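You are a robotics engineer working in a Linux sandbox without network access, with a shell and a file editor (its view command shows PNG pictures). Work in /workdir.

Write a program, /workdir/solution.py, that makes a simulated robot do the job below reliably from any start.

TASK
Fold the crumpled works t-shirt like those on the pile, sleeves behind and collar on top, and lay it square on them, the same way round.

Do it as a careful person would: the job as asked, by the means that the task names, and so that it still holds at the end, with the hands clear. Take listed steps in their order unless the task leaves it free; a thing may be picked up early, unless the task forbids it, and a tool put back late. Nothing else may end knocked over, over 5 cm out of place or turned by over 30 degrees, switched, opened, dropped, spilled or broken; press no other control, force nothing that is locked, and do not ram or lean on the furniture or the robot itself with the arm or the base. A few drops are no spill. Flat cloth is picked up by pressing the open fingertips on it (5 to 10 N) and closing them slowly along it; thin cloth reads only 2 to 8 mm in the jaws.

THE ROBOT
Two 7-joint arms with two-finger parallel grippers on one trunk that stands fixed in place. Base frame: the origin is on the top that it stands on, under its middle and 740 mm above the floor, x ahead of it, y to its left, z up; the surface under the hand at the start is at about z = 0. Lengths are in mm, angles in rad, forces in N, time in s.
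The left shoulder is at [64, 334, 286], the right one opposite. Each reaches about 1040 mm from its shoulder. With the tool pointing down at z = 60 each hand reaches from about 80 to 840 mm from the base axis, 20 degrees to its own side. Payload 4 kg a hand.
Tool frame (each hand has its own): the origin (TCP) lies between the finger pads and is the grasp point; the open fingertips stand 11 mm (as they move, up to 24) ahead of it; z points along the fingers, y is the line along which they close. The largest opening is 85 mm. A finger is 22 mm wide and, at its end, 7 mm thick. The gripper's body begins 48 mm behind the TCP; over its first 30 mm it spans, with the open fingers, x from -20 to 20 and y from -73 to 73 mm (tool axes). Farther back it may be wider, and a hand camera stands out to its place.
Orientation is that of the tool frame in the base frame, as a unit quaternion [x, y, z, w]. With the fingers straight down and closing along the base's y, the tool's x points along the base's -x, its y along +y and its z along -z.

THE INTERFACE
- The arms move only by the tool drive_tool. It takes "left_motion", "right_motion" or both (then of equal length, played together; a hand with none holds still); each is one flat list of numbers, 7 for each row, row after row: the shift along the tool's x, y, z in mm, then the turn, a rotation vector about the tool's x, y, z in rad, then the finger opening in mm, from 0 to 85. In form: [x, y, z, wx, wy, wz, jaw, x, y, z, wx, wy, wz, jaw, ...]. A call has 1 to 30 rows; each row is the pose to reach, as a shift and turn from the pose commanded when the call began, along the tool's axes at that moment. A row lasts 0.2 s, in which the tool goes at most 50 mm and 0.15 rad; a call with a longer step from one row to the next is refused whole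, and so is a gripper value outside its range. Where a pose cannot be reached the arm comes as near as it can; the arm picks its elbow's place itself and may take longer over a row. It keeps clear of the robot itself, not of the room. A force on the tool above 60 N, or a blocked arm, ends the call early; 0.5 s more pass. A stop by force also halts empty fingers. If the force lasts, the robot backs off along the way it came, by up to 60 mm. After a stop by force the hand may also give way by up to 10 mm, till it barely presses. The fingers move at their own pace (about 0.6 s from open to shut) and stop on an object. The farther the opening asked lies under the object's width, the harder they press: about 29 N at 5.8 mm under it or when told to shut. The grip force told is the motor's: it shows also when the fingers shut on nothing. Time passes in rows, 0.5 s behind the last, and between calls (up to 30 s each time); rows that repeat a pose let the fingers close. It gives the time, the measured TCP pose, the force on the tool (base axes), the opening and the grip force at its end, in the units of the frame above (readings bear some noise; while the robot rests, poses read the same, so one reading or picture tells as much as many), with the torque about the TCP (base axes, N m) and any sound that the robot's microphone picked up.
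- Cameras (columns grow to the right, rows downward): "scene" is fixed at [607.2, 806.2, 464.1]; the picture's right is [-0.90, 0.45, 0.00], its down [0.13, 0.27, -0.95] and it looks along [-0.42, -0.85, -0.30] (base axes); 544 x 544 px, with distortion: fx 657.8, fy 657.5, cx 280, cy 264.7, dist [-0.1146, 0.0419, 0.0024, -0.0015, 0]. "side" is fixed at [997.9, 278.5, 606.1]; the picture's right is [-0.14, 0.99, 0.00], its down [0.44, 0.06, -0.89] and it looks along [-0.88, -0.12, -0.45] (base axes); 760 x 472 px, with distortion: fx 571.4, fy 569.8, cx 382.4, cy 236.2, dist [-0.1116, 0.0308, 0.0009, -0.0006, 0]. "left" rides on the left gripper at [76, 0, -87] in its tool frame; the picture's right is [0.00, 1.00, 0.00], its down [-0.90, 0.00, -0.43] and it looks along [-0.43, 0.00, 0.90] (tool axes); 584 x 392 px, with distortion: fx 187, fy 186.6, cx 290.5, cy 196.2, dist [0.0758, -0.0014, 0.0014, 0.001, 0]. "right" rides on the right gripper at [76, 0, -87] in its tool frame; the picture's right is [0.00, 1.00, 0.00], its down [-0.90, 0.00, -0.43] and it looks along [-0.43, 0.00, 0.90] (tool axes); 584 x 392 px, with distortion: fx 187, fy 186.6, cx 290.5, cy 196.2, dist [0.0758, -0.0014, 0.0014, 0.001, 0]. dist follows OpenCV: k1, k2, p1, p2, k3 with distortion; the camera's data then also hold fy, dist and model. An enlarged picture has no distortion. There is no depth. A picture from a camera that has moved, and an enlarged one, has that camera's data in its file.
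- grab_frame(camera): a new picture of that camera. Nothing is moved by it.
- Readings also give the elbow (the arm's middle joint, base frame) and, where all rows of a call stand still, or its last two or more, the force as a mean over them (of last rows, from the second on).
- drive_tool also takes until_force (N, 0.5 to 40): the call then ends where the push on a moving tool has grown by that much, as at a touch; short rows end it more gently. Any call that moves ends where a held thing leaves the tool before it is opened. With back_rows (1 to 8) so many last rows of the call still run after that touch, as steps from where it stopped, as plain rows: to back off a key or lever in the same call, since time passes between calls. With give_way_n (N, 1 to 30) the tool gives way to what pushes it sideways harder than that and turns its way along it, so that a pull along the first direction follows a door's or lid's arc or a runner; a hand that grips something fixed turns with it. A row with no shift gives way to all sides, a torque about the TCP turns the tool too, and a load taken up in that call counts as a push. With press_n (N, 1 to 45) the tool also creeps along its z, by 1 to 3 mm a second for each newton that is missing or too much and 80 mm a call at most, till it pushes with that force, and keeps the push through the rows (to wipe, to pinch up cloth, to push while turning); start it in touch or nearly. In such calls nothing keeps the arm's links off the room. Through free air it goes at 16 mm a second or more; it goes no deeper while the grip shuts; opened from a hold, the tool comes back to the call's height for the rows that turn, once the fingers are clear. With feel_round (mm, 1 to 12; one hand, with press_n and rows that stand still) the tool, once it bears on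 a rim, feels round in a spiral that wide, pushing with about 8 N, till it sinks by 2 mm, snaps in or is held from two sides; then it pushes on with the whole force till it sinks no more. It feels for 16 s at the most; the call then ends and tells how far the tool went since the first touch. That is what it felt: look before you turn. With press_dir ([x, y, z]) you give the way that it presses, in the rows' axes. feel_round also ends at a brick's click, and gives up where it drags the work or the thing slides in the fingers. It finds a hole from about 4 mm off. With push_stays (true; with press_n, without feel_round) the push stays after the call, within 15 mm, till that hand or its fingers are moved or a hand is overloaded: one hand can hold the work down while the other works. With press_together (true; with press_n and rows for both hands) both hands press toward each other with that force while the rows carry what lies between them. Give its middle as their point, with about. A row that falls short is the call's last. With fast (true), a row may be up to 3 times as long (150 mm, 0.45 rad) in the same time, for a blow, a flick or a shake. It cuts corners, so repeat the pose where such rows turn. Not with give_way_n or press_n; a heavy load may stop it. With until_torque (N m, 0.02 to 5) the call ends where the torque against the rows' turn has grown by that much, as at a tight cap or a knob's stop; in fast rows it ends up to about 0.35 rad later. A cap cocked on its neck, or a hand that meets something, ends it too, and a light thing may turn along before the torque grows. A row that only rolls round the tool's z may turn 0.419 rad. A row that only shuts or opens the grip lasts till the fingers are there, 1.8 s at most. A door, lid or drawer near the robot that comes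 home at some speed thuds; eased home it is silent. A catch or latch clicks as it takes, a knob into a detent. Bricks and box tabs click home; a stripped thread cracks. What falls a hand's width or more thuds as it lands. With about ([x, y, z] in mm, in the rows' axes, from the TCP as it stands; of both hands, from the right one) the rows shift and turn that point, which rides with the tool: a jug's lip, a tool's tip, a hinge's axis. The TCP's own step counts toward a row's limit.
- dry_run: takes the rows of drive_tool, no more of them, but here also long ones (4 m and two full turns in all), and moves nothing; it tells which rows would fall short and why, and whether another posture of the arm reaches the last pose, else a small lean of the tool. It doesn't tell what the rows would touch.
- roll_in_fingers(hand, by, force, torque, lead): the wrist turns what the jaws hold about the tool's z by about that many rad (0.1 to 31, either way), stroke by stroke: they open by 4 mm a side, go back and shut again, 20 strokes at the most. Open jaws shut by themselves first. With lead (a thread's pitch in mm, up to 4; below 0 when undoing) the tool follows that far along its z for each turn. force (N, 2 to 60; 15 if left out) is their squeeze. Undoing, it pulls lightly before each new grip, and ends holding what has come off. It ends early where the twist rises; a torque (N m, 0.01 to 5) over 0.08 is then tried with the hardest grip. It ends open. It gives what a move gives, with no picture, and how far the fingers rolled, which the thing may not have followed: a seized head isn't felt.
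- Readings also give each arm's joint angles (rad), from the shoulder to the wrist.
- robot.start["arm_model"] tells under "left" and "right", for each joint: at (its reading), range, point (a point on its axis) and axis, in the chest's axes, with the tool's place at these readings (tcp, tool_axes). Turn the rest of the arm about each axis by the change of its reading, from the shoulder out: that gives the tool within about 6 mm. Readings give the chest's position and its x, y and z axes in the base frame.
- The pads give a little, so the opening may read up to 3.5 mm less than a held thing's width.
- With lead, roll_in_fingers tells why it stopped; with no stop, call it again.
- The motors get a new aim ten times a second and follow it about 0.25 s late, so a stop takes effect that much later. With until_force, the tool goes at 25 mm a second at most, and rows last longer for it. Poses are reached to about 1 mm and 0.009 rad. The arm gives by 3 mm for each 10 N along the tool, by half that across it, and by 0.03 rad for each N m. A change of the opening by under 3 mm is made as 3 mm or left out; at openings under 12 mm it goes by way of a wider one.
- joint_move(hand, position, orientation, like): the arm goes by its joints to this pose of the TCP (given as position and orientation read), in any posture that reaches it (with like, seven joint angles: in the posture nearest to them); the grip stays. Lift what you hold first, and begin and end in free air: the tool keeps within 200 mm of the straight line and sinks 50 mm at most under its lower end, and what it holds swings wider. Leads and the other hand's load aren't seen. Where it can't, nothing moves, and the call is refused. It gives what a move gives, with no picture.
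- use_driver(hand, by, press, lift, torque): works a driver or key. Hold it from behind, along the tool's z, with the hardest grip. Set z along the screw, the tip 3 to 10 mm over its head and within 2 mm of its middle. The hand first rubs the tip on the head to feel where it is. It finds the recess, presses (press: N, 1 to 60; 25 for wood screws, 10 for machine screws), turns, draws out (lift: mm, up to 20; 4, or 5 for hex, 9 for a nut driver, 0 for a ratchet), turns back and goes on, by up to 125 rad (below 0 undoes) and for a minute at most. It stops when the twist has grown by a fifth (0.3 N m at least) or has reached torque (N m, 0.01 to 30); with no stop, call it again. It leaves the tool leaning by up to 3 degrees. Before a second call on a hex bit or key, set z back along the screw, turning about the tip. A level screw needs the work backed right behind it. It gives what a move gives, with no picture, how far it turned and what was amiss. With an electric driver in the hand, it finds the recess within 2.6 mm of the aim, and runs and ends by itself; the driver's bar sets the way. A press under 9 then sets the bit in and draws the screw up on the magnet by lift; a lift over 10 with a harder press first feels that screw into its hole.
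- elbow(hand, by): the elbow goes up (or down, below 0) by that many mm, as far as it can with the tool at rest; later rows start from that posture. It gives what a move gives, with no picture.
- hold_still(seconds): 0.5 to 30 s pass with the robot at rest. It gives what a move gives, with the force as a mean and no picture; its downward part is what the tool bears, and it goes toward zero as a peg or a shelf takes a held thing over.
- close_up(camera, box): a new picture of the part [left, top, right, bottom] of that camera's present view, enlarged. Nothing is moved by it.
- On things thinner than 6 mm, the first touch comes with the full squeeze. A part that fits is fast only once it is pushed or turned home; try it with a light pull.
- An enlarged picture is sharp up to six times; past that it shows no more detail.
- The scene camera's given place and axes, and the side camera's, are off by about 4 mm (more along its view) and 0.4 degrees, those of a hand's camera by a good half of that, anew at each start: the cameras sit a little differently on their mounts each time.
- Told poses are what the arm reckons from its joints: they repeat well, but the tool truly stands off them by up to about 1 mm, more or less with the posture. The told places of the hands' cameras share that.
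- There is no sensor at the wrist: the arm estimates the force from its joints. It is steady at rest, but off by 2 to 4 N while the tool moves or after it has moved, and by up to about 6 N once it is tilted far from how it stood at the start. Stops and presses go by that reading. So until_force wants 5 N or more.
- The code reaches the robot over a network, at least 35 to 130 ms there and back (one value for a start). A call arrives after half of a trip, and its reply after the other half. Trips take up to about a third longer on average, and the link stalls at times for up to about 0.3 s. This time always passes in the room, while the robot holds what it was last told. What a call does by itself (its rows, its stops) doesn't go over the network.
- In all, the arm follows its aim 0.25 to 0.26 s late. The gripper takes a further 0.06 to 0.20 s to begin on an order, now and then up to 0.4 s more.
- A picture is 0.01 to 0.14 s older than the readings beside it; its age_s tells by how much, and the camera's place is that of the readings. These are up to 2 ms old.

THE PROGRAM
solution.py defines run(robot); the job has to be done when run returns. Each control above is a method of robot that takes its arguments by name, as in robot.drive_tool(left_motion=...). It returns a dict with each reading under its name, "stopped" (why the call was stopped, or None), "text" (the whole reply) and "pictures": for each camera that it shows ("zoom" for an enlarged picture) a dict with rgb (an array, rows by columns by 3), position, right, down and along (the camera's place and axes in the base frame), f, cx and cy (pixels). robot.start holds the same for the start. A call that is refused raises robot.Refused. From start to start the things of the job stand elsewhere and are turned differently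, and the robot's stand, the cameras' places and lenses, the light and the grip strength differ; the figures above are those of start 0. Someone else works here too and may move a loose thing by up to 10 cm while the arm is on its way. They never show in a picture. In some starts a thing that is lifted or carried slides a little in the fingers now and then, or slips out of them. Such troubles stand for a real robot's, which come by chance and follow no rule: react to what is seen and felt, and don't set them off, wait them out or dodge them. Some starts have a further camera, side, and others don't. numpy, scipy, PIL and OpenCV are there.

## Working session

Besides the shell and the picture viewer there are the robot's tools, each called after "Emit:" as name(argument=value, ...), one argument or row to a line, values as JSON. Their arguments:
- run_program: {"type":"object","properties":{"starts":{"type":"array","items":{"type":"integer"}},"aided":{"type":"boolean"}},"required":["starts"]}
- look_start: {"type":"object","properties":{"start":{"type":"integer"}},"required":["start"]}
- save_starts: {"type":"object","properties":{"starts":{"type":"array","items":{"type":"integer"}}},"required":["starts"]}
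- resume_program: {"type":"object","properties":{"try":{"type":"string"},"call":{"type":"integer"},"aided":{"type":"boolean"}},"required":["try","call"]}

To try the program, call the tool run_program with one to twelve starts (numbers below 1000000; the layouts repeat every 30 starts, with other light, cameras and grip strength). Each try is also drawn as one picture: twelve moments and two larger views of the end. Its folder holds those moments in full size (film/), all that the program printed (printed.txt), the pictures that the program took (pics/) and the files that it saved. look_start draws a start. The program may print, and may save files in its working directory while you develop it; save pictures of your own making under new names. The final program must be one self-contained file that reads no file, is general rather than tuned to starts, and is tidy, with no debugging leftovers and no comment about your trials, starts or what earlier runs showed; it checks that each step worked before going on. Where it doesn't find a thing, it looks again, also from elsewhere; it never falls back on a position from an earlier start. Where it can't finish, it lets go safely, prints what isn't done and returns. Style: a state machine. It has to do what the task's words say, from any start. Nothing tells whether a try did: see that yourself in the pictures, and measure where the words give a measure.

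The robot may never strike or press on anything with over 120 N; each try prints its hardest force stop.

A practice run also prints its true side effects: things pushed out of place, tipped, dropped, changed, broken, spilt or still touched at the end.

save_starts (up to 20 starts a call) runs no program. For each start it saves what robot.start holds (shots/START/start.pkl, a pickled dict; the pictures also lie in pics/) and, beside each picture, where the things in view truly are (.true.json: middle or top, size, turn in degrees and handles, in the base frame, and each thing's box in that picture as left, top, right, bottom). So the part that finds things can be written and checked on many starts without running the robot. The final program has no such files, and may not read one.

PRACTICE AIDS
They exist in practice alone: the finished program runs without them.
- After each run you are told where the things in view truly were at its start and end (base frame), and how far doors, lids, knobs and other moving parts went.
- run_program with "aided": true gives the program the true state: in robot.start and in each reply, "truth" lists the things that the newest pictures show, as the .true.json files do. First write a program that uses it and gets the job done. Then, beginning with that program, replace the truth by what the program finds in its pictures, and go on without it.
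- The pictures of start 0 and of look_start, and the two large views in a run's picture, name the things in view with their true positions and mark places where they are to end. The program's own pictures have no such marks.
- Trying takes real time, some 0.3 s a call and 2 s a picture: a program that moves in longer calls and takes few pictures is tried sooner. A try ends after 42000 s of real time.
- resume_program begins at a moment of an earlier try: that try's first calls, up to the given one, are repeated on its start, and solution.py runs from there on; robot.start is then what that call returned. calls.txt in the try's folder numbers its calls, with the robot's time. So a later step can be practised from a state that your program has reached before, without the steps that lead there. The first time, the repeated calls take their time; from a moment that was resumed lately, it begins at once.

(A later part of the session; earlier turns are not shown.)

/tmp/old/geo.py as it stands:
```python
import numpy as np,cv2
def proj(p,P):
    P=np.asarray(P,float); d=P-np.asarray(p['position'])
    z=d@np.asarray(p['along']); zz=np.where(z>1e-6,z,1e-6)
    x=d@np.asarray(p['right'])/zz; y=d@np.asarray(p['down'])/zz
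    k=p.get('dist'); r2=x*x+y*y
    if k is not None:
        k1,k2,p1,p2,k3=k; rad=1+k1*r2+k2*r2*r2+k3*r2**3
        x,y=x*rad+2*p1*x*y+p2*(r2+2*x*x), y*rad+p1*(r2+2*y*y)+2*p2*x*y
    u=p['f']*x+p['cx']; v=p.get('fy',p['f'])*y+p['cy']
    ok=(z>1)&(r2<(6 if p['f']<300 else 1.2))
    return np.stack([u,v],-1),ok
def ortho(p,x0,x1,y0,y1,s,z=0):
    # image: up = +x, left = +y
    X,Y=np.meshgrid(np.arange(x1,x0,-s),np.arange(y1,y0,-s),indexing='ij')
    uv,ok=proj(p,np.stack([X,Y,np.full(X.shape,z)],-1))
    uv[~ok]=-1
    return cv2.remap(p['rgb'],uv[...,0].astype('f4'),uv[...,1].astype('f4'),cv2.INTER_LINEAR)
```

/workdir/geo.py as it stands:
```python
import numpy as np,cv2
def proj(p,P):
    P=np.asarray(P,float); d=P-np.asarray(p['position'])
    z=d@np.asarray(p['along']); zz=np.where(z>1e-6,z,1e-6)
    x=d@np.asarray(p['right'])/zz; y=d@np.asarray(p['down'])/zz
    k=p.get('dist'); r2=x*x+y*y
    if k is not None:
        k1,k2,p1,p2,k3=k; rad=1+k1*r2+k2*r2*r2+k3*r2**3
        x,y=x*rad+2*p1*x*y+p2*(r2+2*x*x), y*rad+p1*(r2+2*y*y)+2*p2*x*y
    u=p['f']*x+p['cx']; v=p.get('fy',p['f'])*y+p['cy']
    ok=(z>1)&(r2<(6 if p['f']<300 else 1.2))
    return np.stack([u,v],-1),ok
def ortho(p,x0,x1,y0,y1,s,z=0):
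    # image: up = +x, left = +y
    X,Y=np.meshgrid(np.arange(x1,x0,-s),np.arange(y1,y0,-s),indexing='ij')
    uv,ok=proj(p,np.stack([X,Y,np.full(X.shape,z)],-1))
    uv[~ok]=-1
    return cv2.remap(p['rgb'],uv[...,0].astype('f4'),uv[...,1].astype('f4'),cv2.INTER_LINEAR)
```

```bash
cd /workdir; cat prog/a_motion.py; cat build.sh; cat ed.py
```

```text
"""Folds the crumpled t-shirt and lays it on the pile of folded ones.

The shirt is hung from its lowest tip, hand after hand, until the hands have its diagonal; the tip that
then hangs lowest is the other sleeve. Held by both sleeves it is laid out. Lifting it by a fold line and
laying it down again tucks the rest behind: first the lower half, then, on the pile, both sides.
"""
from contextlib import suppress

import cv2
import numpy as np
from scipy import ndimage
from scipy.spatial.transform import Rotation

PI = np.pi
UP = np.array([0.0, 0.0, 1.0])
LEVEL = np.zeros(3)
HANDS = ("left", "right")
SIDE = {"left": 1, "right": -1}


class Mishap(Exception):
    """A step did not give what it should."""


def vec(*values):
    return np.array(values, float)


def length(v):
    return np.linalg.norm(v, axis=-1)


def unit(v):
    return v / (length(v)[..., None] + 1e-9)


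def heading(angle):
    return vec(np.cos(angle), np.sin(angle), 0.0)


def bearing(v):
    return float(np.arctan2(v[1], v[0]))


def wrap(angle):
    return (angle + PI) % (2 * PI) - PI


def at_height(p, z):
    return vec(p[0], p[1], z)


def turn(rotation_vector):
    return Rotation.from_rotvec(rotation_vector).as_matrix()


def turn_between(first, second):
    return Rotation.from_matrix(first.T @ second).as_rotvec()


def other(hand):
    return HANDS[hand == "left"]


def pose(tip, yaw, tilt=LEVEL):
    """A hand's pose: its shut fingertips, the way its camera stands out, and the way its fingers tilt."""
    return np.r_[tip, yaw, tilt]


def gap(a, b, c, d):
    """Distances between the line pieces a-b and c-d."""
    e, f, g = b - a, d - c, a - c
    ee, ef, ff, eg, fg = ((p * q).sum(-1) for p, q in ((e, e), (e, f), (f, f), (e, g), (f, g)))
    s = np.clip((ef * fg - ff * eg) / (ee * ff - ef * ef + 1e-3), 0, 1)
    t = np.clip((ef * s + fg) / (ff + 1e-6), 0, 1)
    s = np.clip((ef * t - eg) / (ee + 1e-6), 0, 1)
    return length(g + s[..., None] * e - t[..., None] * f)


class Site:
    """Level axes on the bench: u to the right of a shirt as one looks at it, v toward its collar."""

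    def __init__(self, origin, angle):
        self.origin, self.angle = at_height(origin, 0), angle
        self.u, self.v = heading(angle), heading(angle + PI / 2)

    def at(self, u, v, z=0.0):
        return self.origin + np.multiply.outer(u, self.u) + np.multiply.outer(v, self.v) + np.multiply.outer(z, UP)

    def of(self, p):
        return (p - self.origin) @ self.u, (p - self.origin) @ self.v

    def shifted(self, u, v, angle=0.0):
        return Site(self.at(u, v), self.angle + angle)


class Arm:
    """The geometry of one arm with its elbow up."""

    UPPER, FORE, HAND, FINGER = 421.0, 314.0, 334.0, 24.0
    LEANS = np.arange(-0.9, 2.2, 0.01)
    RADII = vec(48, 48, 44, 44, 26, 24, 16)

    def __init__(self, model, chest):
        points = np.array(model["point"]) + chest
        self.shoulder = at_height(points[0], points[1][2])
        self.sense = np.sign(model["axis"][0][2])

    def outward(self, p):
        return bearing(p[:3] - self.shoulder)

    def easier_yaw(self, p, yaw):
        """Of the two yaws that give the same closing line, the one that turns the wrist less."""
        return yaw if abs(wrap(yaw - self.outward(p))) < PI / 2 else yaw + PI

    def stance(self, wish):
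        """Tilts the hand as little more as the arm needs. Gives the tool's axes, elbow, wrist and strain."""
        tip, yaw = wish[:3], wish[3]
        tilts = wish[4:] + np.outer(self.LEANS, heading(self.outward(tip)))
        angle = length(tilts)[:, None]
        fingers = unit(tilts) * np.sin(angle) - UP * np.cos(angle)
        wrist = tip - self.HAND * fingers
        reach = wrist - self.shoulder
        span, out = length(reach), reach * (1, 1, 0)
        bend = np.arccos(np.clip((span ** 2 - self.UPPER ** 2 - self.FORE ** 2) / (2 * self.UPPER * self.FORE), -1, 1))
        rise = np.arctan2(length(out), reach[:, 2]) - np.arctan2(self.FORE * np.sin(bend), self.UPPER + self.FORE * np.cos(bend))
        elbow = self.shoulder + self.UPPER * (unit(out) * np.sin(rise)[:, None] + np.outer(np.cos(rise), UP))
        flex = np.arccos(np.clip((unit(wrist - elbow) * fingers).sum(1), -1, 1))
        strain = np.maximum.reduce([(span - np.interp(tip[2], [60, 280], [724, 705])) / 300, bend - 2.42, flex - 1.85,
                                    (130 - out @ heading(self.outward(tip))) / 300, 0 * span])
        i = np.argmin(100 * strain + np.abs(self.LEANS))
        axes = turn(np.cross(tilts[i], UP)) @ np.column_stack([heading(yaw), heading(yaw - PI / 2), -UP])
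        return axes, elbow[i], wrist[i], strain[i]

    def links(self, tip, axes, elbow):
        """The ends of the rods, RADII thick, that enclose the arm."""
        x, y, z = axes.T
        wrist, palm = tip - self.HAND * z, tip - 85 * z
        ends = [(at_height(self.shoulder, 0), self.shoulder), (self.shoulder, elbow), (elbow, wrist), (wrist, palm - 45 * z),
                (palm - 45 * y, palm + 45 * y), (palm - 40 * z, palm + 76 * x - 35 * z), (palm, tip - 12 * z)]
        return np.array(ends).transpose(1, 0, 2)

    def joints(self, wish):
        """Rough joint angles for a pose."""
        axes, elbow, wrist, _ = self.stance(wish)
        out = self.outward(wrist)
        upper, fore, hand = (np.arctan2(d @ heading(out), d[2]) % (2 * PI) for d in (elbow - self.shoulder, wrist - elbow, axes[:, 2]))
        return [float(wrap(q)) for q in (self.sense * out, upper, 0, fore - upper, 0, hand - fore, self.sense * (wish[3] - out))]


class Body:
    """The robot's moves in the base frame."""

    MAST = np.array([[[0, 0, 0], [-90, 0, 105], [-10, 0, 110]], [[0, 0, 60], [75, 0, 105], [-185, 0, 740]]], float)
    MAST_RADII = vec(48, 26, 20)

    def __init__(self, robot):
        self.robot, self.reading = robot, robot.start
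        chest = vec(*robot.start["chest position"])
        self.arms = {hand: Arm(robot.start["arm_model"][hand], chest) for hand in HANDS}
        self.jaw = {hand: 85.0 for hand in HANDS}
        self.holding = []

    def tool(self, hand):
        return vec(*self.reading[hand + "_position"]), Rotation.from_quat(self.reading[hand + "_orientation"]).as_matrix()

    def tip(self, hand):
        point, axes = self.tool(hand)
        return point + Arm.FINGER * axes[:, 2]

    def pose(self, hand):
        tip, axes = self.tip(hand), self.tool(hand)[1]
        tilt = unit(at_height(axes[:, 2], 0)) * np.arccos(np.clip(-axes[2, 2], -1, 1))
        return pose(tip, bearing(turn(np.cross(UP, tilt)) @ axes[:, 0]), tilt)

    def offset(self, hand, shift):
        return self.pose(hand) + pose(shift, 0)

    def has_cloth(self, hand):
        return self.jaw[hand] == 0 and self.reading[hand + "_width"] > 1.0

    def blocked(self):
        """Whether the last move met something. Open fingers that spring back from a push also end a move; that is harmless."""
        return bool(self.reading["stopped"]) and "left the tool" not in self.reading["stopped"]

    def rods(self):
        """Starts, ends and radii of the rods that enclose the robot as it stands."""
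        links = [self.arms[h].links(self.tip(h), self.tool(h)[1], vec(*self.reading[h + "_elbow"])) for h in HANDS]
        return (*np.concatenate([*links, self.MAST], axis=1), np.r_[Arm.RADII, Arm.RADII, self.MAST_RADII])

    def drive(self, rows, **options):
        """Plays rows of (fingertip, axes, opening) for each hand, from where the hands stand."""
        motions = {}
        for hand, path in rows.items():
            origin, start = self.tool(hand)
            motions[hand + "_motion"] = [float(x) for tip, axes, jaw in path for x in (
                *(start.T @ (tip - Arm.FINGER * axes[:, 2] - origin)), *turn_between(start, axes), jaw)]
            self.jaw[hand] = path[-1][2]
        self.reading = self.robot.drive_tool(**motions, **options)

    def off_column(self, hand, wish):
        """The pose, moved out of the room that the robot keeps free round the other arm's column."""
        away = at_height(wish[:3] - self.arms[other(hand)].shoulder, 0)
        return wish + pose(unit(away) * max(np.interp(wish[2], [10, 110], [108, 135]) - length(away), 0), 0)

    def rows(self, ways, step):
        """Cuts the hands' ways into rows. Gives them with the number of the leg that each belongs to."""
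        def unwound(hand, wish):
            out = self.arms[hand].outward(wish)
            return pose(at_height(wish, max(wish[2], -10 * (self.jaw[hand] == 85))), out + wrap(wish[3] - out), wish[4:])

        stops = {hand: [unwound(hand, wish) for wish in (self.pose(hand), *way)] for hand, way in ways.items()}
        last = {hand: (self.tip(hand), self.tool(hand)[1]) for hand in ways}
        rows, legs = {hand: [] for hand in ways}, []
        for leg in range(max(map(len, ways.values()))):
            fine, cost = {}, np.full(16, 1e-4)
            for hand, way in ways.items():
                wishes = np.linspace(stops[hand][min(leg, len(way))], stops[hand][min(leg + 1, len(way))], 17)[1:]
                wishes = [self.off_column(hand, wish) for wish in wishes]
                fine[hand] = [last[hand]] + [(wish[:3], self.arms[hand].stance(wish)[0]) for wish in wishes]
                last[hand] = fine[hand][-1]
                tips, axes = map(np.array, zip(*fine[hand]))
                turns = Rotation.from_matrix(axes[:-1].transpose(0, 2, 1) @ axes[1:]).magnitude()
                shifts = length(np.diff(tips - Arm.FINGER * axes[:, :, 2], axis=0))
                cost = np.maximum.reduce([cost, shifts / step, turns / 0.14])
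            total = np.r_[0, np.cumsum(cost)]
            for k in np.interp(np.linspace(0, total[-1], int(np.ceil(total[-1])) + 1)[1:], total, np.arange(17)):
                i = min(int(k), 15)
                legs.append(leg)
                for hand, path in fine.items():
                    (tip, axes), (next_tip, next_axes) = path[i:i + 2]
                    rows[hand].append((tip + (next_tip - tip) * (k - i), axes @ turn(turn_between(axes, next_axes) * (k - i)), self.jaw[hand]))
        return rows, legs

    def move(self, ways, step=47.0, jaw=None, rest=0):
        """Takes the hands together through their lists of poses, and checks that what they hold comes along."""
        self.jaw.update({hand: float(jaw) for hand in ways if jaw is not None and hand not in self.holding})
        setbacks = 0
        while True:
            rows, legs = self.rows(ways, step)
            self.drive({hand: (path + path[-1:] * rest)[:30] for hand, path in rows.items()})
            self.check_holds()
            misses = np.max([[length(tip - self.tip(hand)) for tip, _, _ in path[:30]] for hand, path in rows.items()], axis=0)
            stuck = misses[-1] > 14
            setbacks += stuck
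            if self.blocked() or setbacks > 2:
                raise Mishap(f"the hands did not get there ({self.reading['stopped'] or 'they fell short'})")
            if not stuck and len(legs) <= 30:
                return
            if stuck:
                self.raise_elbows(ways)
            leg = legs[min(np.argmin(misses) + 1, len(legs) - 1)] if stuck else legs[30]
            ways = {hand: way[min(leg, len(way) - 1):] for hand, way in ways.items()}

    def feel(self, ways, force):
        """Moves slowly until something resists; tells whether anything did."""
        self.drive({hand: path[:30] for hand, path in self.rows(ways, 20.0)[0].items()}, until_force=force)
        self.check_holds()
        return self.blocked()

    def swing(self, hand, wish):
        """Goes by the joints, which leaves the elbow up."""
        arm = self.arms[hand]
        axes = arm.stance(wish)[0]
        try:
            self.reading = self.robot.joint_move(
                hand=hand, position=(wish[:3] - Arm.FINGER * axes[:, 2]).tolist(), like=arm.joints(wish),
                orientation=Rotation.from_matrix(axes).as_quat().tolist())
        except self.robot.Refused:
            self.move({hand: [wish]})

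    def raise_elbows(self, hands=HANDS, slack=False):
        """Mends the posture of arms that have drifted away from elbow up; by the joints only where no cloth is taut."""
        for hand in hands:
            arm, now = self.arms[hand], self.pose(hand)
            astray = arm.stance(now)[1] - self.reading[hand + "_elbow"]
            drift = np.abs(vec(*self.reading[hand + "_joint angles"]) - arm.joints(now))[:3].max()
            if drift > 0.65 and now[2] > 240 and (slack or hand not in self.holding):
                self.swing(hand, now)
            elif length(astray) > (30 if drift > 0.5 else 80):
                with suppress(self.robot.Refused):
                    self.reading = self.robot.elbow(hand=hand, by=float(max(astray[2], 0) + 15))

    def set_jaws(self, hands, openings, **options):
        self.drive({hand: [(self.tip(hand), self.tool(hand)[1], float(jaw)) for jaw in openings] for hand in hands}, **options)

    def pinch(self, spots, jaw):
        """Comes down on lying cloth, presses and shuts. If a hand gets none, all of these let go again."""
        self.move({hand: [spot + pose(110 * UP, 0), spot + pose(10 * UP, 0)] for hand, spot in spots.items()}, jaw=jaw)
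        self.set_jaws(spots, [jaw] * 6, press_n=7)
        self.set_jaws(spots, [0.7 * jaw, 0.4 * jaw, 0], press_n=7)
        if self.reading["stopped"]:
            self.set_jaws(spots, [0, 0], press_n=7)
        if all(map(self.has_cloth, spots)):
            self.holding += spots
            return True
        self.set_jaws(spots, [jaw])
        self.move({hand: [self.offset(hand, 120 * UP)] for hand in spots})
        return False

    def let_go(self, hands, jaw=50):
        self.holding = [hand for hand in self.holding if hand not in hands]
        self.set_jaws(hands, [jaw])

    def check_holds(self):
        kept = [hand for hand in self.holding if self.has_cloth(hand)]
        if kept != self.holding:
            self.holding = kept
            raise Mishap("the cloth slipped out of the fingers")

    def view(self, camera):
        return View(self.robot.grab_frame(camera=camera)["pictures"][camera], self, camera)
#!/bin/bash
cd /workdir/prog; cat a_motion.py b_vision.py c_job.py > final.py; cat final.py d_debug.py > dev.py
def sub(f,a,b,n=1):
    s=open(f).read(); assert s.count(a)>=1,(f,a); assert n!=1 or s.count(a)==1,(f,a,s.count(a)); open(f,'w').write(s.replace(a,b))
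def block(f,start,end,new):
    s=open(f).read(); i=s.index(start); j=s.index(end,i+1); open(f,'w').write(s[:i]+new+s[j:])
A,B,C,D='prog/a_motion.py','prog/b_vision.py','prog/c_job.py','prog/d_debug.py'
```

```bash
cd /workdir; cat prog/b_vision.py; wc -l sim/*.py
```

```text
class View:
    """A picture, read at points of the room."""

    def __init__(self, picture, body, camera):
        self.picture, self.place = picture, vec(*picture["position"])
        self.rgb = cv2.GaussianBlur(picture["rgb"].astype("f4"), (0, 0), 0.6)
        self.free = np.full(self.rgb.shape[:2], 1e6, "f4")   # how far each pixel sees before it meets the robot
        balls = []
        for i, (start, end, radius) in enumerate(zip(*body.rods())):
            if camera not in HANDS or i // len(Arm.RADII) != HANDS.index(camera) or i % len(Arm.RADII) < 2:
                centres = np.linspace(start, end, int(length(end - start) / 20) + 2)
                balls += [(depth, column, row, radius + 8) for column, row, depth in zip(*self.project(centres))]
        for depth, column, row, radius in sorted(balls, reverse=True):
            if column != -9 and depth > radius:
                cv2.circle(self.free, (int(column), int(row)), int(picture["f"] * radius / depth), float(depth - radius), -1)
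        if camera in HANDS:
            rows, columns = np.indices(self.free.shape)
            x, y = np.abs(columns - picture["cx"]) / picture["f"], (rows - picture["cy"]) / picture["f"]
            self.free[(y > 0.14) & ((x > 0.3) | (y > 0.62) | (body.jaw[camera] < 80))] = 0

    def project(self, points):
        picture = self.picture
        x, y, depth = ((points - self.place) @ vec(*picture[axis]) for axis in ("right", "down", "along"))
        depth = np.maximum(depth, 1e-3)
        x, y = x / depth, y / depth
        r2 = np.minimum(x * x + y * y, 9)
        k1, k2, p1, p2, k3 = picture.get("dist", (0,) * 5)
        radial = 1 + r2 * (k1 + r2 * (k2 + r2 * k3))
        column = picture["f"] * (x * radial + 2 * p1 * x * y + p2 * (r2 + 2 * x * x)) + picture["cx"]
        row = picture.get("fy", picture["f"]) * (y * radial + p1 * (r2 + 2 * y * y) + 2 * p2 * x * y) + picture["cy"]
        return np.where(r2 < 6, column, -9).astype("f4"), np.where(r2 < 6, row, -9).astype("f4"), depth

    def inside(self, points):
        """How far points lie inside the field of view."""
        column, row, depth = self.project(points)
        rows, columns = self.free.shape
        return np.minimum.reduce([column, columns - column, row, rows - row]) * depth / self.picture["f"]

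    def read(self, points):
        """The colours at a grid of points, and which of them are in sight."""
        column, row, depth = self.project(points)
        free = cv2.remap(self.free, column, row, cv2.INTER_NEAREST, borderValue=0)
        return cv2.remap(self.rgb, column, row, cv2.INTER_LINEAR, borderMode=cv2.BORDER_REPLICATE), free > depth


def is_blue(rgb):
    red, green, blue = np.moveaxis(rgb, -1, 0)
    return ((blue - red) / (blue + red + 12) > 0.17) & (blue > 1.08 * green)


class Map:
    """What some views show on a level grid over a site."""

    def __init__(self, views, site, u_range, v_range, pitch=2.0, height=6.0):
        self.site, self.pitch = site, pitch
        self.u, self.v = np.meshgrid(*(np.arange(low, high + 1.0, pitch) for low, high in (u_range, v_range)))
        self.points = site.at(self.u, self.v, height(site.at(self.u, self.v)) if callable(height) else height)
        colours, seen = map(np.array, zip(*(view.read(self.points) for view in views)))
        count = np.maximum(seen.sum(0), 1)
        self.seen = seen.any(0)
        self.rgb = (colours * seen[..., None]).sum(0) / count[..., None]
        self.blue = ndimage.binary_opening((is_blue(colours) & seen).sum(0) > 0.6 * count)
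        self.cloth = ndimage.binary_fill_holes(ndimage.binary_closing(self.blue, iterations=2) | self.blue)
        self.bare = self.seen & ~self.cloth

    def largest(self, mask, least_area=0.0):
        labels, count = ndimage.label(mask)
        areas = np.bincount(labels.ravel())[1:] * self.pitch ** 2
        if count == 0 or areas.max() < least_area:
            return None
        return labels == 1 + np.argmax(areas)

    def creases(self, mask):
        """How much darker than their surroundings the darkest lines within the mask are."""
        brightness = np.log(self.rgb[..., 2] + 8)
        return np.percentile((cv2.GaussianBlur(brightness, (0, 0), 6) - cv2.GaussianBlur(brightness, (0, 0), 1.2))[mask], 99)

    def outmost(self, mask, way):
        """The middle of the mask's end in that direction, and the way from there into the cloth."""
        points = self.points[mask]
        reach = points @ way
        ends = points[reach > reach.max() - 5]
        end = ends[np.argmin(length(ends - ends.mean(0)))]
        return at_height(end, 0), unit(at_height(points[length(points - end) < 55].mean(0) - end - way, 0))


class Pile:
    """The folded shirts: a rectangle with sloping shoulders and a collar."""

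    def __init__(self, site, width=280.0, long=362.0, top=38.0):
        self.site, self.width, self.long, self.top = site, width, long, top

    def outside(self, points):
        """How far points lie outside the pile's rectangle; below 0 inside it."""
        u, v = self.site.of(points)
        u, v = np.abs(u) - self.width / 2, np.abs(v) - self.long / 2
        return np.hypot(np.maximum(u, 0), np.maximum(v, 0)) + np.minimum(np.maximum(u, v), 0)

    def off_sight(self, eye, points):
        """How far the lines of sight through these points pass from the pile."""
        rays = (points - eye) / np.maximum(eye[2] - points[..., 2:], 1)
        return np.minimum(*(self.outside(eye + rays * (eye[2] - z)) for z in (0, self.top)))

    def shifted(self, u, v):
        return Pile(self.site.shifted(u, v), self.width, self.long, self.top)

    def surface(self, points):
        """The height of cloth that is draped over the pile."""
        return 6 + self.top * np.clip(1 - self.outside(points) / 50, 0, 1)

    def outline(self):
        u, v = self.width / 2, self.long / 2
        half = [(u, -v), (u, v - 35), (0.52 * u, v), (0.3 * u, v - 14)]
        return self.site.at(*np.array(half + [(-a, b) for a, b in half[::-1]]).T)

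    def rim(self, offset):
        """Evenly spaced points all round the outline, that far outside it."""
        corners = self.outline()
        return np.vstack([np.linspace(a, b, int(length(b - a) / 10) + 2)[1:-1] + offset * np.cross(unit(b - a), UP)
                          for a, b in zip(corners, np.roll(corners, -1, axis=0))])

    @staticmethod
    def search(views):
        """The place in these views that looks most like the pile, or None."""
        chart = Map(views, Site(LEVEL, 0.0), (-700, 1100), (-1000, 1000), 8.0, 30.0)
        evidence = chart.cloth.astype("f4") - chart.bare
        u, v = np.meshgrid(*[np.arange(-256, 257, 8.0)] * 2)
        best = (0.72, None)
        for angle in np.arange(0, PI, PI / 24):
            outside = Pile(Site(LEVEL, angle)).outside(np.dstack([u, v, 0 * u]))
            inner, ring = (outside < -8) & (outside > -50), (outside > 14) & (outside < 45)
            scores = cv2.filter2D(evidence, -1, (inner / inner.sum() - ring / ring.sum()).astype("f4") / 2, borderType=cv2.BORDER_CONSTANT)
            if scores.max() > best[0]:
                best = (scores.max(), Pile(Site(chart.points.reshape(-1, 3)[scores.argmax()], angle)))
        return best[1]

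    def refit(self, view, either_way=False):
        """Fits the outline to a view from above; gives the fitted pile, or None if it does not show."""
        chart = Map([view], self.site, (-300, 300), (-330, 330), 2.0, self.top - 6)
        evidence = cv2.GaussianBlur(chart.cloth.astype("f4") - chart.bare, (0, 0), 1.5)

        def shaped(values):
            return Pile(self.site.shifted(values[0], values[1], values[2] / 200), *values[3:], self.top)

        def score(values):
            u, v = self.site.of(np.stack([shaped(values).rim(offset) for offset in (-9, -1)]))
            inner, outer = ndimage.map_coordinates(evidence, [(v + 330) / 2, (u + 300) / 2], order=1).mean(1)
            return (inner - outer) / 2

        blob = chart.largest(ndimage.binary_opening(chart.cloth & (self.outside(chart.points) < 60), iterations=8), 50000)
        if blob is None:
            return None
        (u, v), sides, degrees = cv2.minAreaRect(np.c_[chart.u[blob], chart.v[blob]].astype("f4"))
        rough, fits = vec(u, v, 50 * wrap(4 * np.radians(degrees)), self.width, self.long), []
        for half_turns in range(1 + either_way):
            values = rough + (0, 0, 200 * PI * half_turns, 0, 0)
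            for size in (6, 6, 3, 3, 1.5, 1.5, 0.7):
                for change in size * np.eye(5):
                    values = max((values, values + change, values - change), key=score)
            fits.append(values)
        values = max(fits, key=score)
        if score(values) > 0.45:
            return shaped(values)
        return shaped(rough) if not either_way and np.abs(sorted(sides) - rough[3:]).max() < 80 else None


class Logo:
    """The print on the shirts' front, as it shows on the pile."""

    U_RANGE, V_RANGE, SEARCH = vec(-110, 110), vec(-80, 50), vec(-60, 60)

    def __init__(self, view, pile):
        self.pattern = Map([view], pile.site, self.U_RANGE, self.V_RANGE, height=pile.top).rgb[..., 0].astype("f4")

    def find(self, view, site, height):
        """The site of a folded shirt that would have its print where the view shows one, or None."""
        best = (0.5, None)
        for angle in np.arange(-0.24, 0.25, 0.02):
            chart = Map([view], site.shifted(0, 0, angle), self.U_RANGE + self.SEARCH, self.V_RANGE + self.SEARCH, height=height)
            scores = cv2.matchTemplate(chart.rgb[..., 0].astype("f4"), self.pattern, cv2.TM_CCOEFF_NORMED)
            if scores.max() > best[0]:
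                v, u = self.SEARCH[0] + chart.pitch * vec(*np.unravel_index(scores.argmax(), scores.shape))
                best = (scores.max(), chart.site.shifted(u, v))
        return best[1]


class Bench:
    """The bench's front edge and its back panel with the trunking on it, which run along the pile's u axis."""

    PANEL_HEIGHT = 490.0
    PANEL_PROFILE = (220, 270, 350, 400), (28, 56, 56, 28)   # heights, and how far it stands before the back edge there

    def __init__(self, view, pile):
        self.site = pile.site
        chart = Map([view], self.site, (-200, 200), (-700, 900), 6.0, 0.0)
        tint = np.log((chart.rgb[..., :1] + 4) / (chart.rgb[..., 1:] + 4))
        bare = chart.seen & ~ndimage.binary_dilation(chart.cloth, iterations=3)
        usual = np.median(tint[bare & (np.abs(chart.v - pile.long / 2) < 150)], axis=0)
        strange = (bare & (length(tint - usual) > 0.1)).sum(1) > 0.6 * bare.sum(1) - ~chart.seen.any(1)
        v = chart.v[:, 0]
        self.front = max(v[strange & (v < -pile.long / 2)], default=v[0]) + 3
        self.back = min(v[strange & (v > pile.long / 2 + 60)], default=v[-1]) - 3

    def inside(self, points):
        v = self.site.of(points)[1]
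        return np.minimum(v - self.front, self.back - 30 - v)

    def before_panel(self, points):
        """The room between the panel and a hand that hangs cloth from these points."""
        return self.back - max(self.PANEL_PROFILE[1]) - self.site.of(points)[1]

    def off_panel(self, points):
        """The distance from points to the panel."""
        z = points[..., 2]
        return np.maximum(self.back - np.interp(z, *self.PANEL_PROFILE) - self.site.of(points)[1], z - self.PANEL_HEIGHT)
  229 sim/cloth.py
  139 sim/jit.py
  234 sim/mock.py
  602 total
run 016 (batch B) launched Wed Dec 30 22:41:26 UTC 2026
run 017 (batch B; prog_016) done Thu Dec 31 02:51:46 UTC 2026
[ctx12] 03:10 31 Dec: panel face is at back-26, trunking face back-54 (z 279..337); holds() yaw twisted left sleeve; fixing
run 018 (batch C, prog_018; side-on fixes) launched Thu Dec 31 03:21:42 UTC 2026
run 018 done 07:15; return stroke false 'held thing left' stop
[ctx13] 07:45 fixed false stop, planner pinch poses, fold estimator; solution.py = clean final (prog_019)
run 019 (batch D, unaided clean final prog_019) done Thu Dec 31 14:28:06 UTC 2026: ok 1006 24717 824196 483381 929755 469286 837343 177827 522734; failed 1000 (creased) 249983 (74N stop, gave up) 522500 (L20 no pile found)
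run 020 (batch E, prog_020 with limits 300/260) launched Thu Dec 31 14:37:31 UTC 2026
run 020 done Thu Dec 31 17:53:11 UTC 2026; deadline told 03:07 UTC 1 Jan
run 020: ok 1043(bulge) 406222 970238 168038 280432 972836 295942 174134 442538(refolded); doubtful 1013 (wave); failed 781090 (L10 creased) 137151 (false crease alarm, slip in refold, gave up at short limit). run 021 = prog_021 (neck mask, REFOLD 400), delivered limits, launched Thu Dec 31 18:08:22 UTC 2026
run 021 done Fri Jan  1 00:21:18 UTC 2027 (264 min left then): ok? 311894 626942 116324 689233 162499 792014; failed 120208 (fell short x10) 301264 160222 358835
```

```bash
cd /workdir; tail -60 sim/mock.py; ls shots | tr '\n' ' '; nproc
```

```text
        if os.environ.get('FROM'):
            d=s.saved; J=d.pop('J'); out=s.out; s.__dict__.update(d); s.out=out; s.film=[]; s.f0=s.t; s.warn={}
            for k in('home','pile','station'): setattr(job,k,G['Pile'](G['Site'](*J[k])))
            job.bench=G['Bench'].__new__(G['Bench']); job.bench.site=job.home.site; job.bench.front,job.bench.back=J['bench']; job.__dict__.update(J['rest']); job.logo=G['Logo'].__new__(G['Logo']); job.logo.pattern=J['logo']
            job.body.holding=J['holding']; job.body.jaw=J['jaw']; job.body.reading=s.reply(); job.survey=getattr(job,J['state']); s.cpu=time.process_time()
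    def hold_still(s,seconds): s.enter(); s.wait(seconds); return s.leave(s.reply())
    def camera(s,k):
        p=dict(s.cams[k])
        if k in s.arm:
            t,R=s.arm[k].fk(s.qa[k])[:2]; p.update(position=t+R@[76,0,-87],right=R[:,1],down=R@[-.9023,0,-.431],along=R@[-.431,0,.9023])
        return p
    def draw(s,p,W,Hh,state=None):
        key=(W,Hh,p['f'],p['cx'],p['cy'])
        if key not in s.rays:
            uv=np.stack(np.meshgrid(np.arange(W),np.arange(Hh)),-1).reshape(-1,1,2).astype('f4'); K=A([[p['f'],0,p['cx']],[0,p.get('fy',p['f']),p['cy']],[0,0,1]])
            r=cv2.undistortPointsIter(uv,K,A(p.get('dist',np.zeros(5)),float),None,None,(3,40,1e-6)).reshape(Hh,W,2)
            if len(s.rays)>8: s.rays={}
            s.rays[key]=r
        r=s.rays[key]; D=(r[...,:1]*p['right']+r[...,1:]*p['down']+p['along']).astype('f4'); o=A(p['position']); im=np.zeros((Hh,W,3),'f4')+[200,200,195]; dep=np.full((Hh,W),1e5)
        def plane(n,d,test,col):
            t=(d-o@n)/(D@n+1e-9); P=o+D*t[...,None]-s.o; m=(t>0)&(t<dep)&test(P@s.U,P@s.V,P[...,2]); dep[m]=t[m]; im[m]=col
        plane(Z,-740,lambda u,v,z:abs(u)<6000,(88,125,108)); plane(Z,0,lambda u,v,z:(u>-1125)&(u<475)&(v>-227)&(v<523),(165,155,128))
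        plane(s.V,s.o@s.V+523,lambda u,v,z:(u>-1125)&(u<475)&(z>0)&(z<460),(155,165,160)); plane(s.V,s.o@s.V+521,lambda u,v,z:(u>-560)&(u<-90)&(z>370)&(z<440),(45,75,150))
        x,a,b,rr,pile=state[:5] if state else (s.c.x[:,:3],*s.caps(),s.pile); c=s.c; Vs=[x]; Ts=[c.T]; col=[np.tile([58,85,145],(len(c.T),1))]; n=len(x)
        for i in range(len(a)):
            V,T=tube(a[i],b[i],rr[i]*(.85 if i>3 and (i-4)%9>2 else 1)); Vs.append(V); Ts.append(T+n); n+=len(V); col.append(np.tile((50,52,68) if i<4 else (205,205,205) if (i-4)%9<3 else (40,40,40),(len(T),1)))
        U=A([np.cos(s.pa),np.sin(s.pa),0]); Vv=np.cross(Z,U); gu,gv=np.meshgrid(np.r_[-139,np.linspace(-139,139,21),139],np.r_[-1,np.linspace(-1,1,15),1]); top=np.where(abs(gu)>70,179-(abs(gu)-70)*.5,179-15*np.sqrt(np.maximum(0,1-(gu/70)**2)))
        gv=np.where(gv>0,gv*top,gv*179); gz=np.zeros(gu.shape); gz[1:-1,1:-1]=37; V=(pile+gu[...,None]*U+gv[...,None]*Vv+gz[...,None]*Z).reshape(-1,3); i=(np.arange(16)[:,None]*23+np.arange(22)).ravel()
        T=np.vstack([np.c_[i,i+1,i+24],np.c_[i,i+24,i+23]]); Vs.append(V); Ts.append(T+n); col.append(np.tile([58,85,145],(len(T),1)))
        V=np.vstack(Vs); T=np.vstack(Ts); col=np.vstack(col); uv,ok=proj(p,V); z=(V-o)@p['along']; zb,tid,bc=render(np.c_[uv,np.where(ok&(z>12),1/np.maximum(z,1),-1)],T,W,Hh)
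        m=(tid>=0)&(zb*dep>1); t=tid[m]; N=np.cross(V[T[:,1]]-V[T[:,0]],V[T[:,2]]-V[T[:,0]]); N/=np.linalg.norm(N,axis=1)[:,None]+1e-9; face=((o-V[T[:,0]])*N).sum(1)>0; N[~face]*=-1
        cc=col[t].astype(float); w=bc[m]; tc=np.minimum(t,len(c.T)-1); q=(c.uv[c.T[tc],:2]*w[...,None]).sum(1); front=(t<len(c.T))&(c.panel[tc]==0)&face[t]
        isp=t>=len(T)-len(Ts[-1]); P=(V[T[t]]*w[...,None]).sum(1)-pile; q[isp]=np.c_[P@U,P@Vv-179][isp]
        lg=(abs(np.hypot(q[:,0]+62,q[:,1]+200)-28)<6)|((abs(q[:,0]-37)<60)&(abs(q[:,1]+188)<9)&(q[:,0]%10<6)); cc[lg&(front|isp)]=(200,205,220)
        cc[(front|isp)&(abs(q[:,0]-30)<52)&(abs(q[:,1]+220)<5)]=(185,135,100)
        im[m]=cc*(.72+.38*N[t]@A([.25,.15,.95]))[:,None]
        return (cv2.GaussianBlur(im.astype('f4'),(0,0),.7)+s.rs.normal(0,2,im.shape)).clip(0,255).astype('u1')
    def picture(s,k,box=None):
        p=s.camera(k); W,Hh={'scene':(544,544),'side':(760,472)}.get(k,(584,392))
        if box is not None:
            l,t,r,b=box; g=min(W/(r-l),Hh/(b-t)); Hh-=1; p.update(f=p['f']*g,cx=W/2+(p['cx']-(l+r)/2)*g,cy=Hh/2+(p['cy']-(t+b)/2)*g)
            for x in('fy','dist','model'): p.pop(x)
        p['rgb']=s.draw(p,W,Hh); s.n+=1; cv2.imwrite(f'{s.out}/p{s.n:03d}_{k}.png',p['rgb'][...,::-1]); return p
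    def grab_frame(s,camera):
        s.enter(); d={'stopped':None,'text':'','pictures':{camera:s.picture(camera)}}
        if s.aided: d['truth']=s.truth()
        return s.leave(d)
    def close_up(s,camera,box): s.enter(); return s.leave({'stopped':None,'text':'','pictures':{'zoom':s.picture(camera,box)}})
    def sheet(s,name,t0=0,t1=1e9,n=24,eye=(1500,-250,1150),at=(300,0,330),f=330,size=(300,300),cols=6):
        fr=[x for x in s.film if t0<=x[5]<=t1]; fr=[fr[int(round(i))] for i in np.linspace(0,len(fr)-1,n)]; al=A(at,float)-eye; al/=np.linalg.norm(al); r=np.cross(al,Z); r/=np.linalg.norm(r)
        p=dict(position=A(eye,float),along=al,right=r,down=np.cross(al,r),f=f*size[0]/300,cx=size[0]/2,cy=size[1]/2)
        ims=[cv2.putText(s.draw(p,*size,x),f'{x[5]:.0f}',(3,14),0,.5,(255,0,0)) for x in fr]
        cv2.imwrite(name,np.vstack([np.hstack(ims[i:i+cols]) for i in range(0,n,cols)])[...,::-1])
if __name__=='__main__':
    import runpy,traceback,shutil
    prog=os.path.abspath(sys.argv[1]); st=int(sys.argv[2]); seed=int(sys.argv[3]); out=f'/tmp/mock/{st}_{seed}'+os.environ.get('TAG',''); saved=pickle.load(open(os.environ['FROM'],'rb')) if os.environ.get('FROM') else None; shutil.rmtree(out,ignore_errors=True)
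    m=Mock(st,seed,out,aided='aided' in sys.argv); m.saved=saved; t0=time.time(); run=runpy.run_path(prog)['run']; m.cpu=time.process_time()
    try: run(m)
    except Exception: traceback.print_exc()
    m.wait(1.); print(f'end t={m.t:.0f} real={time.time()-t0:.0f}'); m.sheet(out+'/film.png'); m.rays={}; m.job=m.saved=None; pickle.dump(m.__dict__,open(out+'/m.pkl','wb'))
0 1 10 100 104 106 11 115 118 12 13 130 134 136 14 15 16 166 17 18 19 2 20 21 22 23 24 25 26 27 28 29 3 30 31 32 33 34 35 36 37 38 39 4 40 41 42 43 44 45 46 47 48 49 5 55 58 6 7 70 74 76 8 85 88 9 2
```

```bash
cd /workdir; grep -n "SET" sim/mock.py | cut -c1-200; ./build.sh
(SET='DEV["cap"]=190;_f=Job.flaws; Job.flaws=lambda s,v: (_f(s,v) or ["forced"]) if s.lays<2 else _f(s,v)' nohup python3 -u sim/mock.py prog/dev.py 7 1 aided > /tmp/m7_1.txt 2>&1 &)
(SET='DEV["cap"]=190;DEV["stop"]=("take_lowest",)' nohup python3 -u sim/mock.py prog/dev.py 28 1 aided > /tmp/m28_1.txt 2>&1 &)
sleep 5; cat /tmp/m7_1.txt /tmp/m28_1.txt | cut -c1-150
```

```text
173:        for kv in os.environ.get('SET','').split(';'):
Traceback (most recent call last):
  File "/workdir/prog/dev.py", line 1393, in run
    prepare(job, variant, robot)
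    ~~~~~~~^^^^^^^^^^^^^^^^^^^^^
  File "/workdir/prog/dev.py", line 1406, in prepare
    if type(robot).__name__ == 'Mock': robot.prepare(job, globals())
                                       ~~~~~~~~~~~~~^^^^^^^^^^^^^^^^
  File "/workdir/sim/mock.py", line 174, in prepare
    if kv: exec(kv,G,dict(job=job,m=s))
           ~~~~^^^^^^^^^^^^^^^^^^^^^^^^
  File "<string>", line 1
    Job.flaws=lambda s,v: (_f(s,v) or ["forced"]) if s.lays<2 else _f(s,v)
IndentationError: unexpected indent
end t=1 real=0
== survey t=0.0 span=None drop=None at=None holding=[] pile=None
  HELD {}
   #1 drive 6  t=1.8 real=0 | l [544, -2, 499] w85.0 F[1, 0, 0] q[0.5, 0.5, -0.3, 0.6, 0.2, 1.7, 2.5] | r [429, -457, 499] w85.0 F[-1, 1, 1] q[0.5, 0.
   #2 pic scene [[2.0, -187.0, 24.0], [182.0, -40.0, 2.0], [257.0, 66.0, 1.0], [38.0, -320.0, 2.0]] [273.0, -43.0, 96.0] 0 100.10785675048828 [177.0, 
   #3 pic side [[2.0, -187.0, 24.0], [182.0, -40.0, 2.0], [257.0, 66.0, 1.0], [38.0, -320.0, 2.0]] [273.0, -43.0, 96.0] 0 100.10785675048828 [177.0, -
   #4 joint 0 {'hand': 'left'} t=5.4 real=1 | l [414, 220, 540] w85.0 F[0, 1, 1] q[0.3, -0.0, -0.0, 1.1, -0.0, 1.8, 0.0]
   #5 pic left [[2.0, -187.0, 24.0], [182.0, -40.0, 2.0], [257.0, 66.0, 1.0], [38.0, -320.0, 2.0]] [273.0, -43.0, 96.0] 0 100.10785675048828 [177.0, -
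   #6 joint 0 {'hand': 'left'} t=7.1 real=1 | l [385, 506, 540] w85.0 F[-1, -1, 0] q[-0.5, -0.0, 0.0, 1.1, -0.0, 1.8, 0.0]
   #7 pic left [[2.0, -187.0, 24.0], [182.0, -40.0, 2.0], [257.0, 66.0, 1.0], [38.0, -320.0, 2.0]] [273.0, -43.0, 96.0] 0 100.10785675048828 [177.0, -
   #8 joint 0 {'hand': 'right'} t=10.7 real=2 | r [414, -221, 540] w85.0 F[0, -1, 0] q[0.3, -0.0, 0.0, 1.1, -0.0, 1.8, 0.0]
   #9 pic right [[2.0, -187.0, 24.0], [182.0, -40.0, 2.0], [257.0, 66.0, 1.0], [38.0, -320.0, 2.0]] [273.0, -43.0, 96.0] 0 100.10785675048828 [177.0, 
```

Emit:
save_starts(
  starts=[120208],
)

```text
shots/120208: start.pkl, pics/000_scene.true.json, pics/000_right.true.json, pics/000_left.true.json, pics/000_side.true.json
```

```bash
cd /workdir
(SET='DEV["cap"]=190;Job._f=Job.flaws;Job.flaws=lambda s,v: (s._f(v) or ["forced"]) if s.lays<2 else s._f(v)' nohup python3 -u sim/mock.py prog/dev.py 7 1 aided > /tmp/m7_1.txt 2>&1 &)
for d in runs/019_* runs/020_* runs/021_*; do s=${d##*start}; echo "$d L$((s%30)) end=$(tail -1 $d/calls.txt | cut -c1-40) mt=$(stat -c %y $d/calls.txt | cut -c12-19) firstpic=$(ls -tr $d/pics | head -1 | xargs -I{} stat -c %y $d/pics/{} | cut -c12-19)"; done
```

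```text
runs/019_start1000 L10 end=278 712.4 s drive_tool mt=00:00:00 firstpic=00:00:00
runs/019_start1006 L16 end=99 237.4 s drive_tool mt=00:00:00 firstpic=00:00:00
runs/019_start177827 L17 end=98 227.8 s drive_tool mt=00:00:00 firstpic=00:00:00
runs/019_start24717 L27 end=88 192.1 s drive_tool mt=00:00:00 firstpic=00:00:00
runs/019_start249983 L23 end=257 552.1 s drive_tool mt=00:00:00 firstpic=00:00:00
runs/019_start469286 L26 end=87 196.9 s drive_tool mt=00:00:00 firstpic=00:00:00
runs/019_start483381 L21 end=98 214.2 s drive_tool mt=00:00:00 firstpic=00:00:00
runs/019_start522500 L20 end=20 40.1 s drive_tool mt=00:00:00 firstpic=00:00:00
runs/019_start522734 L14 end=152 380.6 s drive_tool mt=00:00:00 firstpic=00:00:00
runs/019_start824196 L6 end=98 230.4 s drive_tool mt=00:00:00 firstpic=00:00:00
runs/019_start837343 L13 end=101 227.4 s drive_tool mt=00:00:00 firstpic=00:00:00
runs/019_start929755 L25 end=102 267.6 s drive_tool mt=00:00:00 firstpic=00:00:00
runs/020_start1013 L23 end=99 230.6 s drive_tool mt=00:00:00 firstpic=00:00:00
runs/020_start1043 L23 end=98 229.3 s drive_tool mt=00:00:00 firstpic=00:00:00
runs/020_start137151 L21 end=153 342.7 s drive_tool mt=00:00:00 firstpic=00:00:00
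runs/020_start168038 L8 end=88 205.9 s drive_tool mt=00:00:00 firstpic=00:00:00
runs/020_start174134 L14 end=124 308.2 s drive_tool mt=00:00:00 firstpic=00:00:00
runs/020_start280432 L22 end=101 249.2 s drive_tool mt=00:00:00 firstpic=00:00:00
runs/020_start295942 L22 end=100 223.9 s drive_tool mt=00:00:00 firstpic=00:00:00
runs/020_start406222 L22 end=98 220.9 s drive_tool mt=00:00:00 firstpic=00:00:00
runs/020_start442538 L8 end=163 386.9 s drive_tool mt=00:00:00 firstpic=00:00:00
runs/020_start781090 L10 end=145 375.8 s drive_tool mt=00:00:00 firstpic=00:00:00
runs/020_start970238 L8 end=88 200.2 s drive_tool mt=00:00:00 firstpic=00:00:00
runs/020_start972836 L26 end=100 226.1 s drive_tool mt=00:00:00 firstpic=00:00:00
runs/021_start116324 L14 end=118 301.6 s drive_tool mt=00:00:00 firstpic=00:00:00
runs/021_start120208 L28 end=66 97.3 s drive_tool mt=00:00:00 firstpic=00:00:00
runs/021_start160222 L22 end=253 563.6 s drive_tool mt=00:00:00 firstpic=00:00:00
runs/021_start162499 L19 end=107 243.3 s drive_tool mt=00:00:00 firstpic=00:00:00
runs/021_start301264 L4 end=231 542.4 s drive_tool mt=00:00:00 firstpic=00:00:00
runs/021_start311894 L14 end=143 369.6 s drive_tool mt=00:00:00 firstpic=00:00:00
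runs/021_start358835 L5 end=258 598.9 s drive_tool mt=00:00:00 firstpic=00:00:00
runs/021_start626942 L2 end=98 221.7 s drive_tool mt=00:00:00 firstpic=00:00:00
runs/021_start689233 L13 end=86 200.5 s drive_tool mt=00:00:00 firstpic=00:00:00
runs/021_start792014 L14 end=153 388.3 s drive_tool mt=00:00:00 firstpic=00:00:00
```

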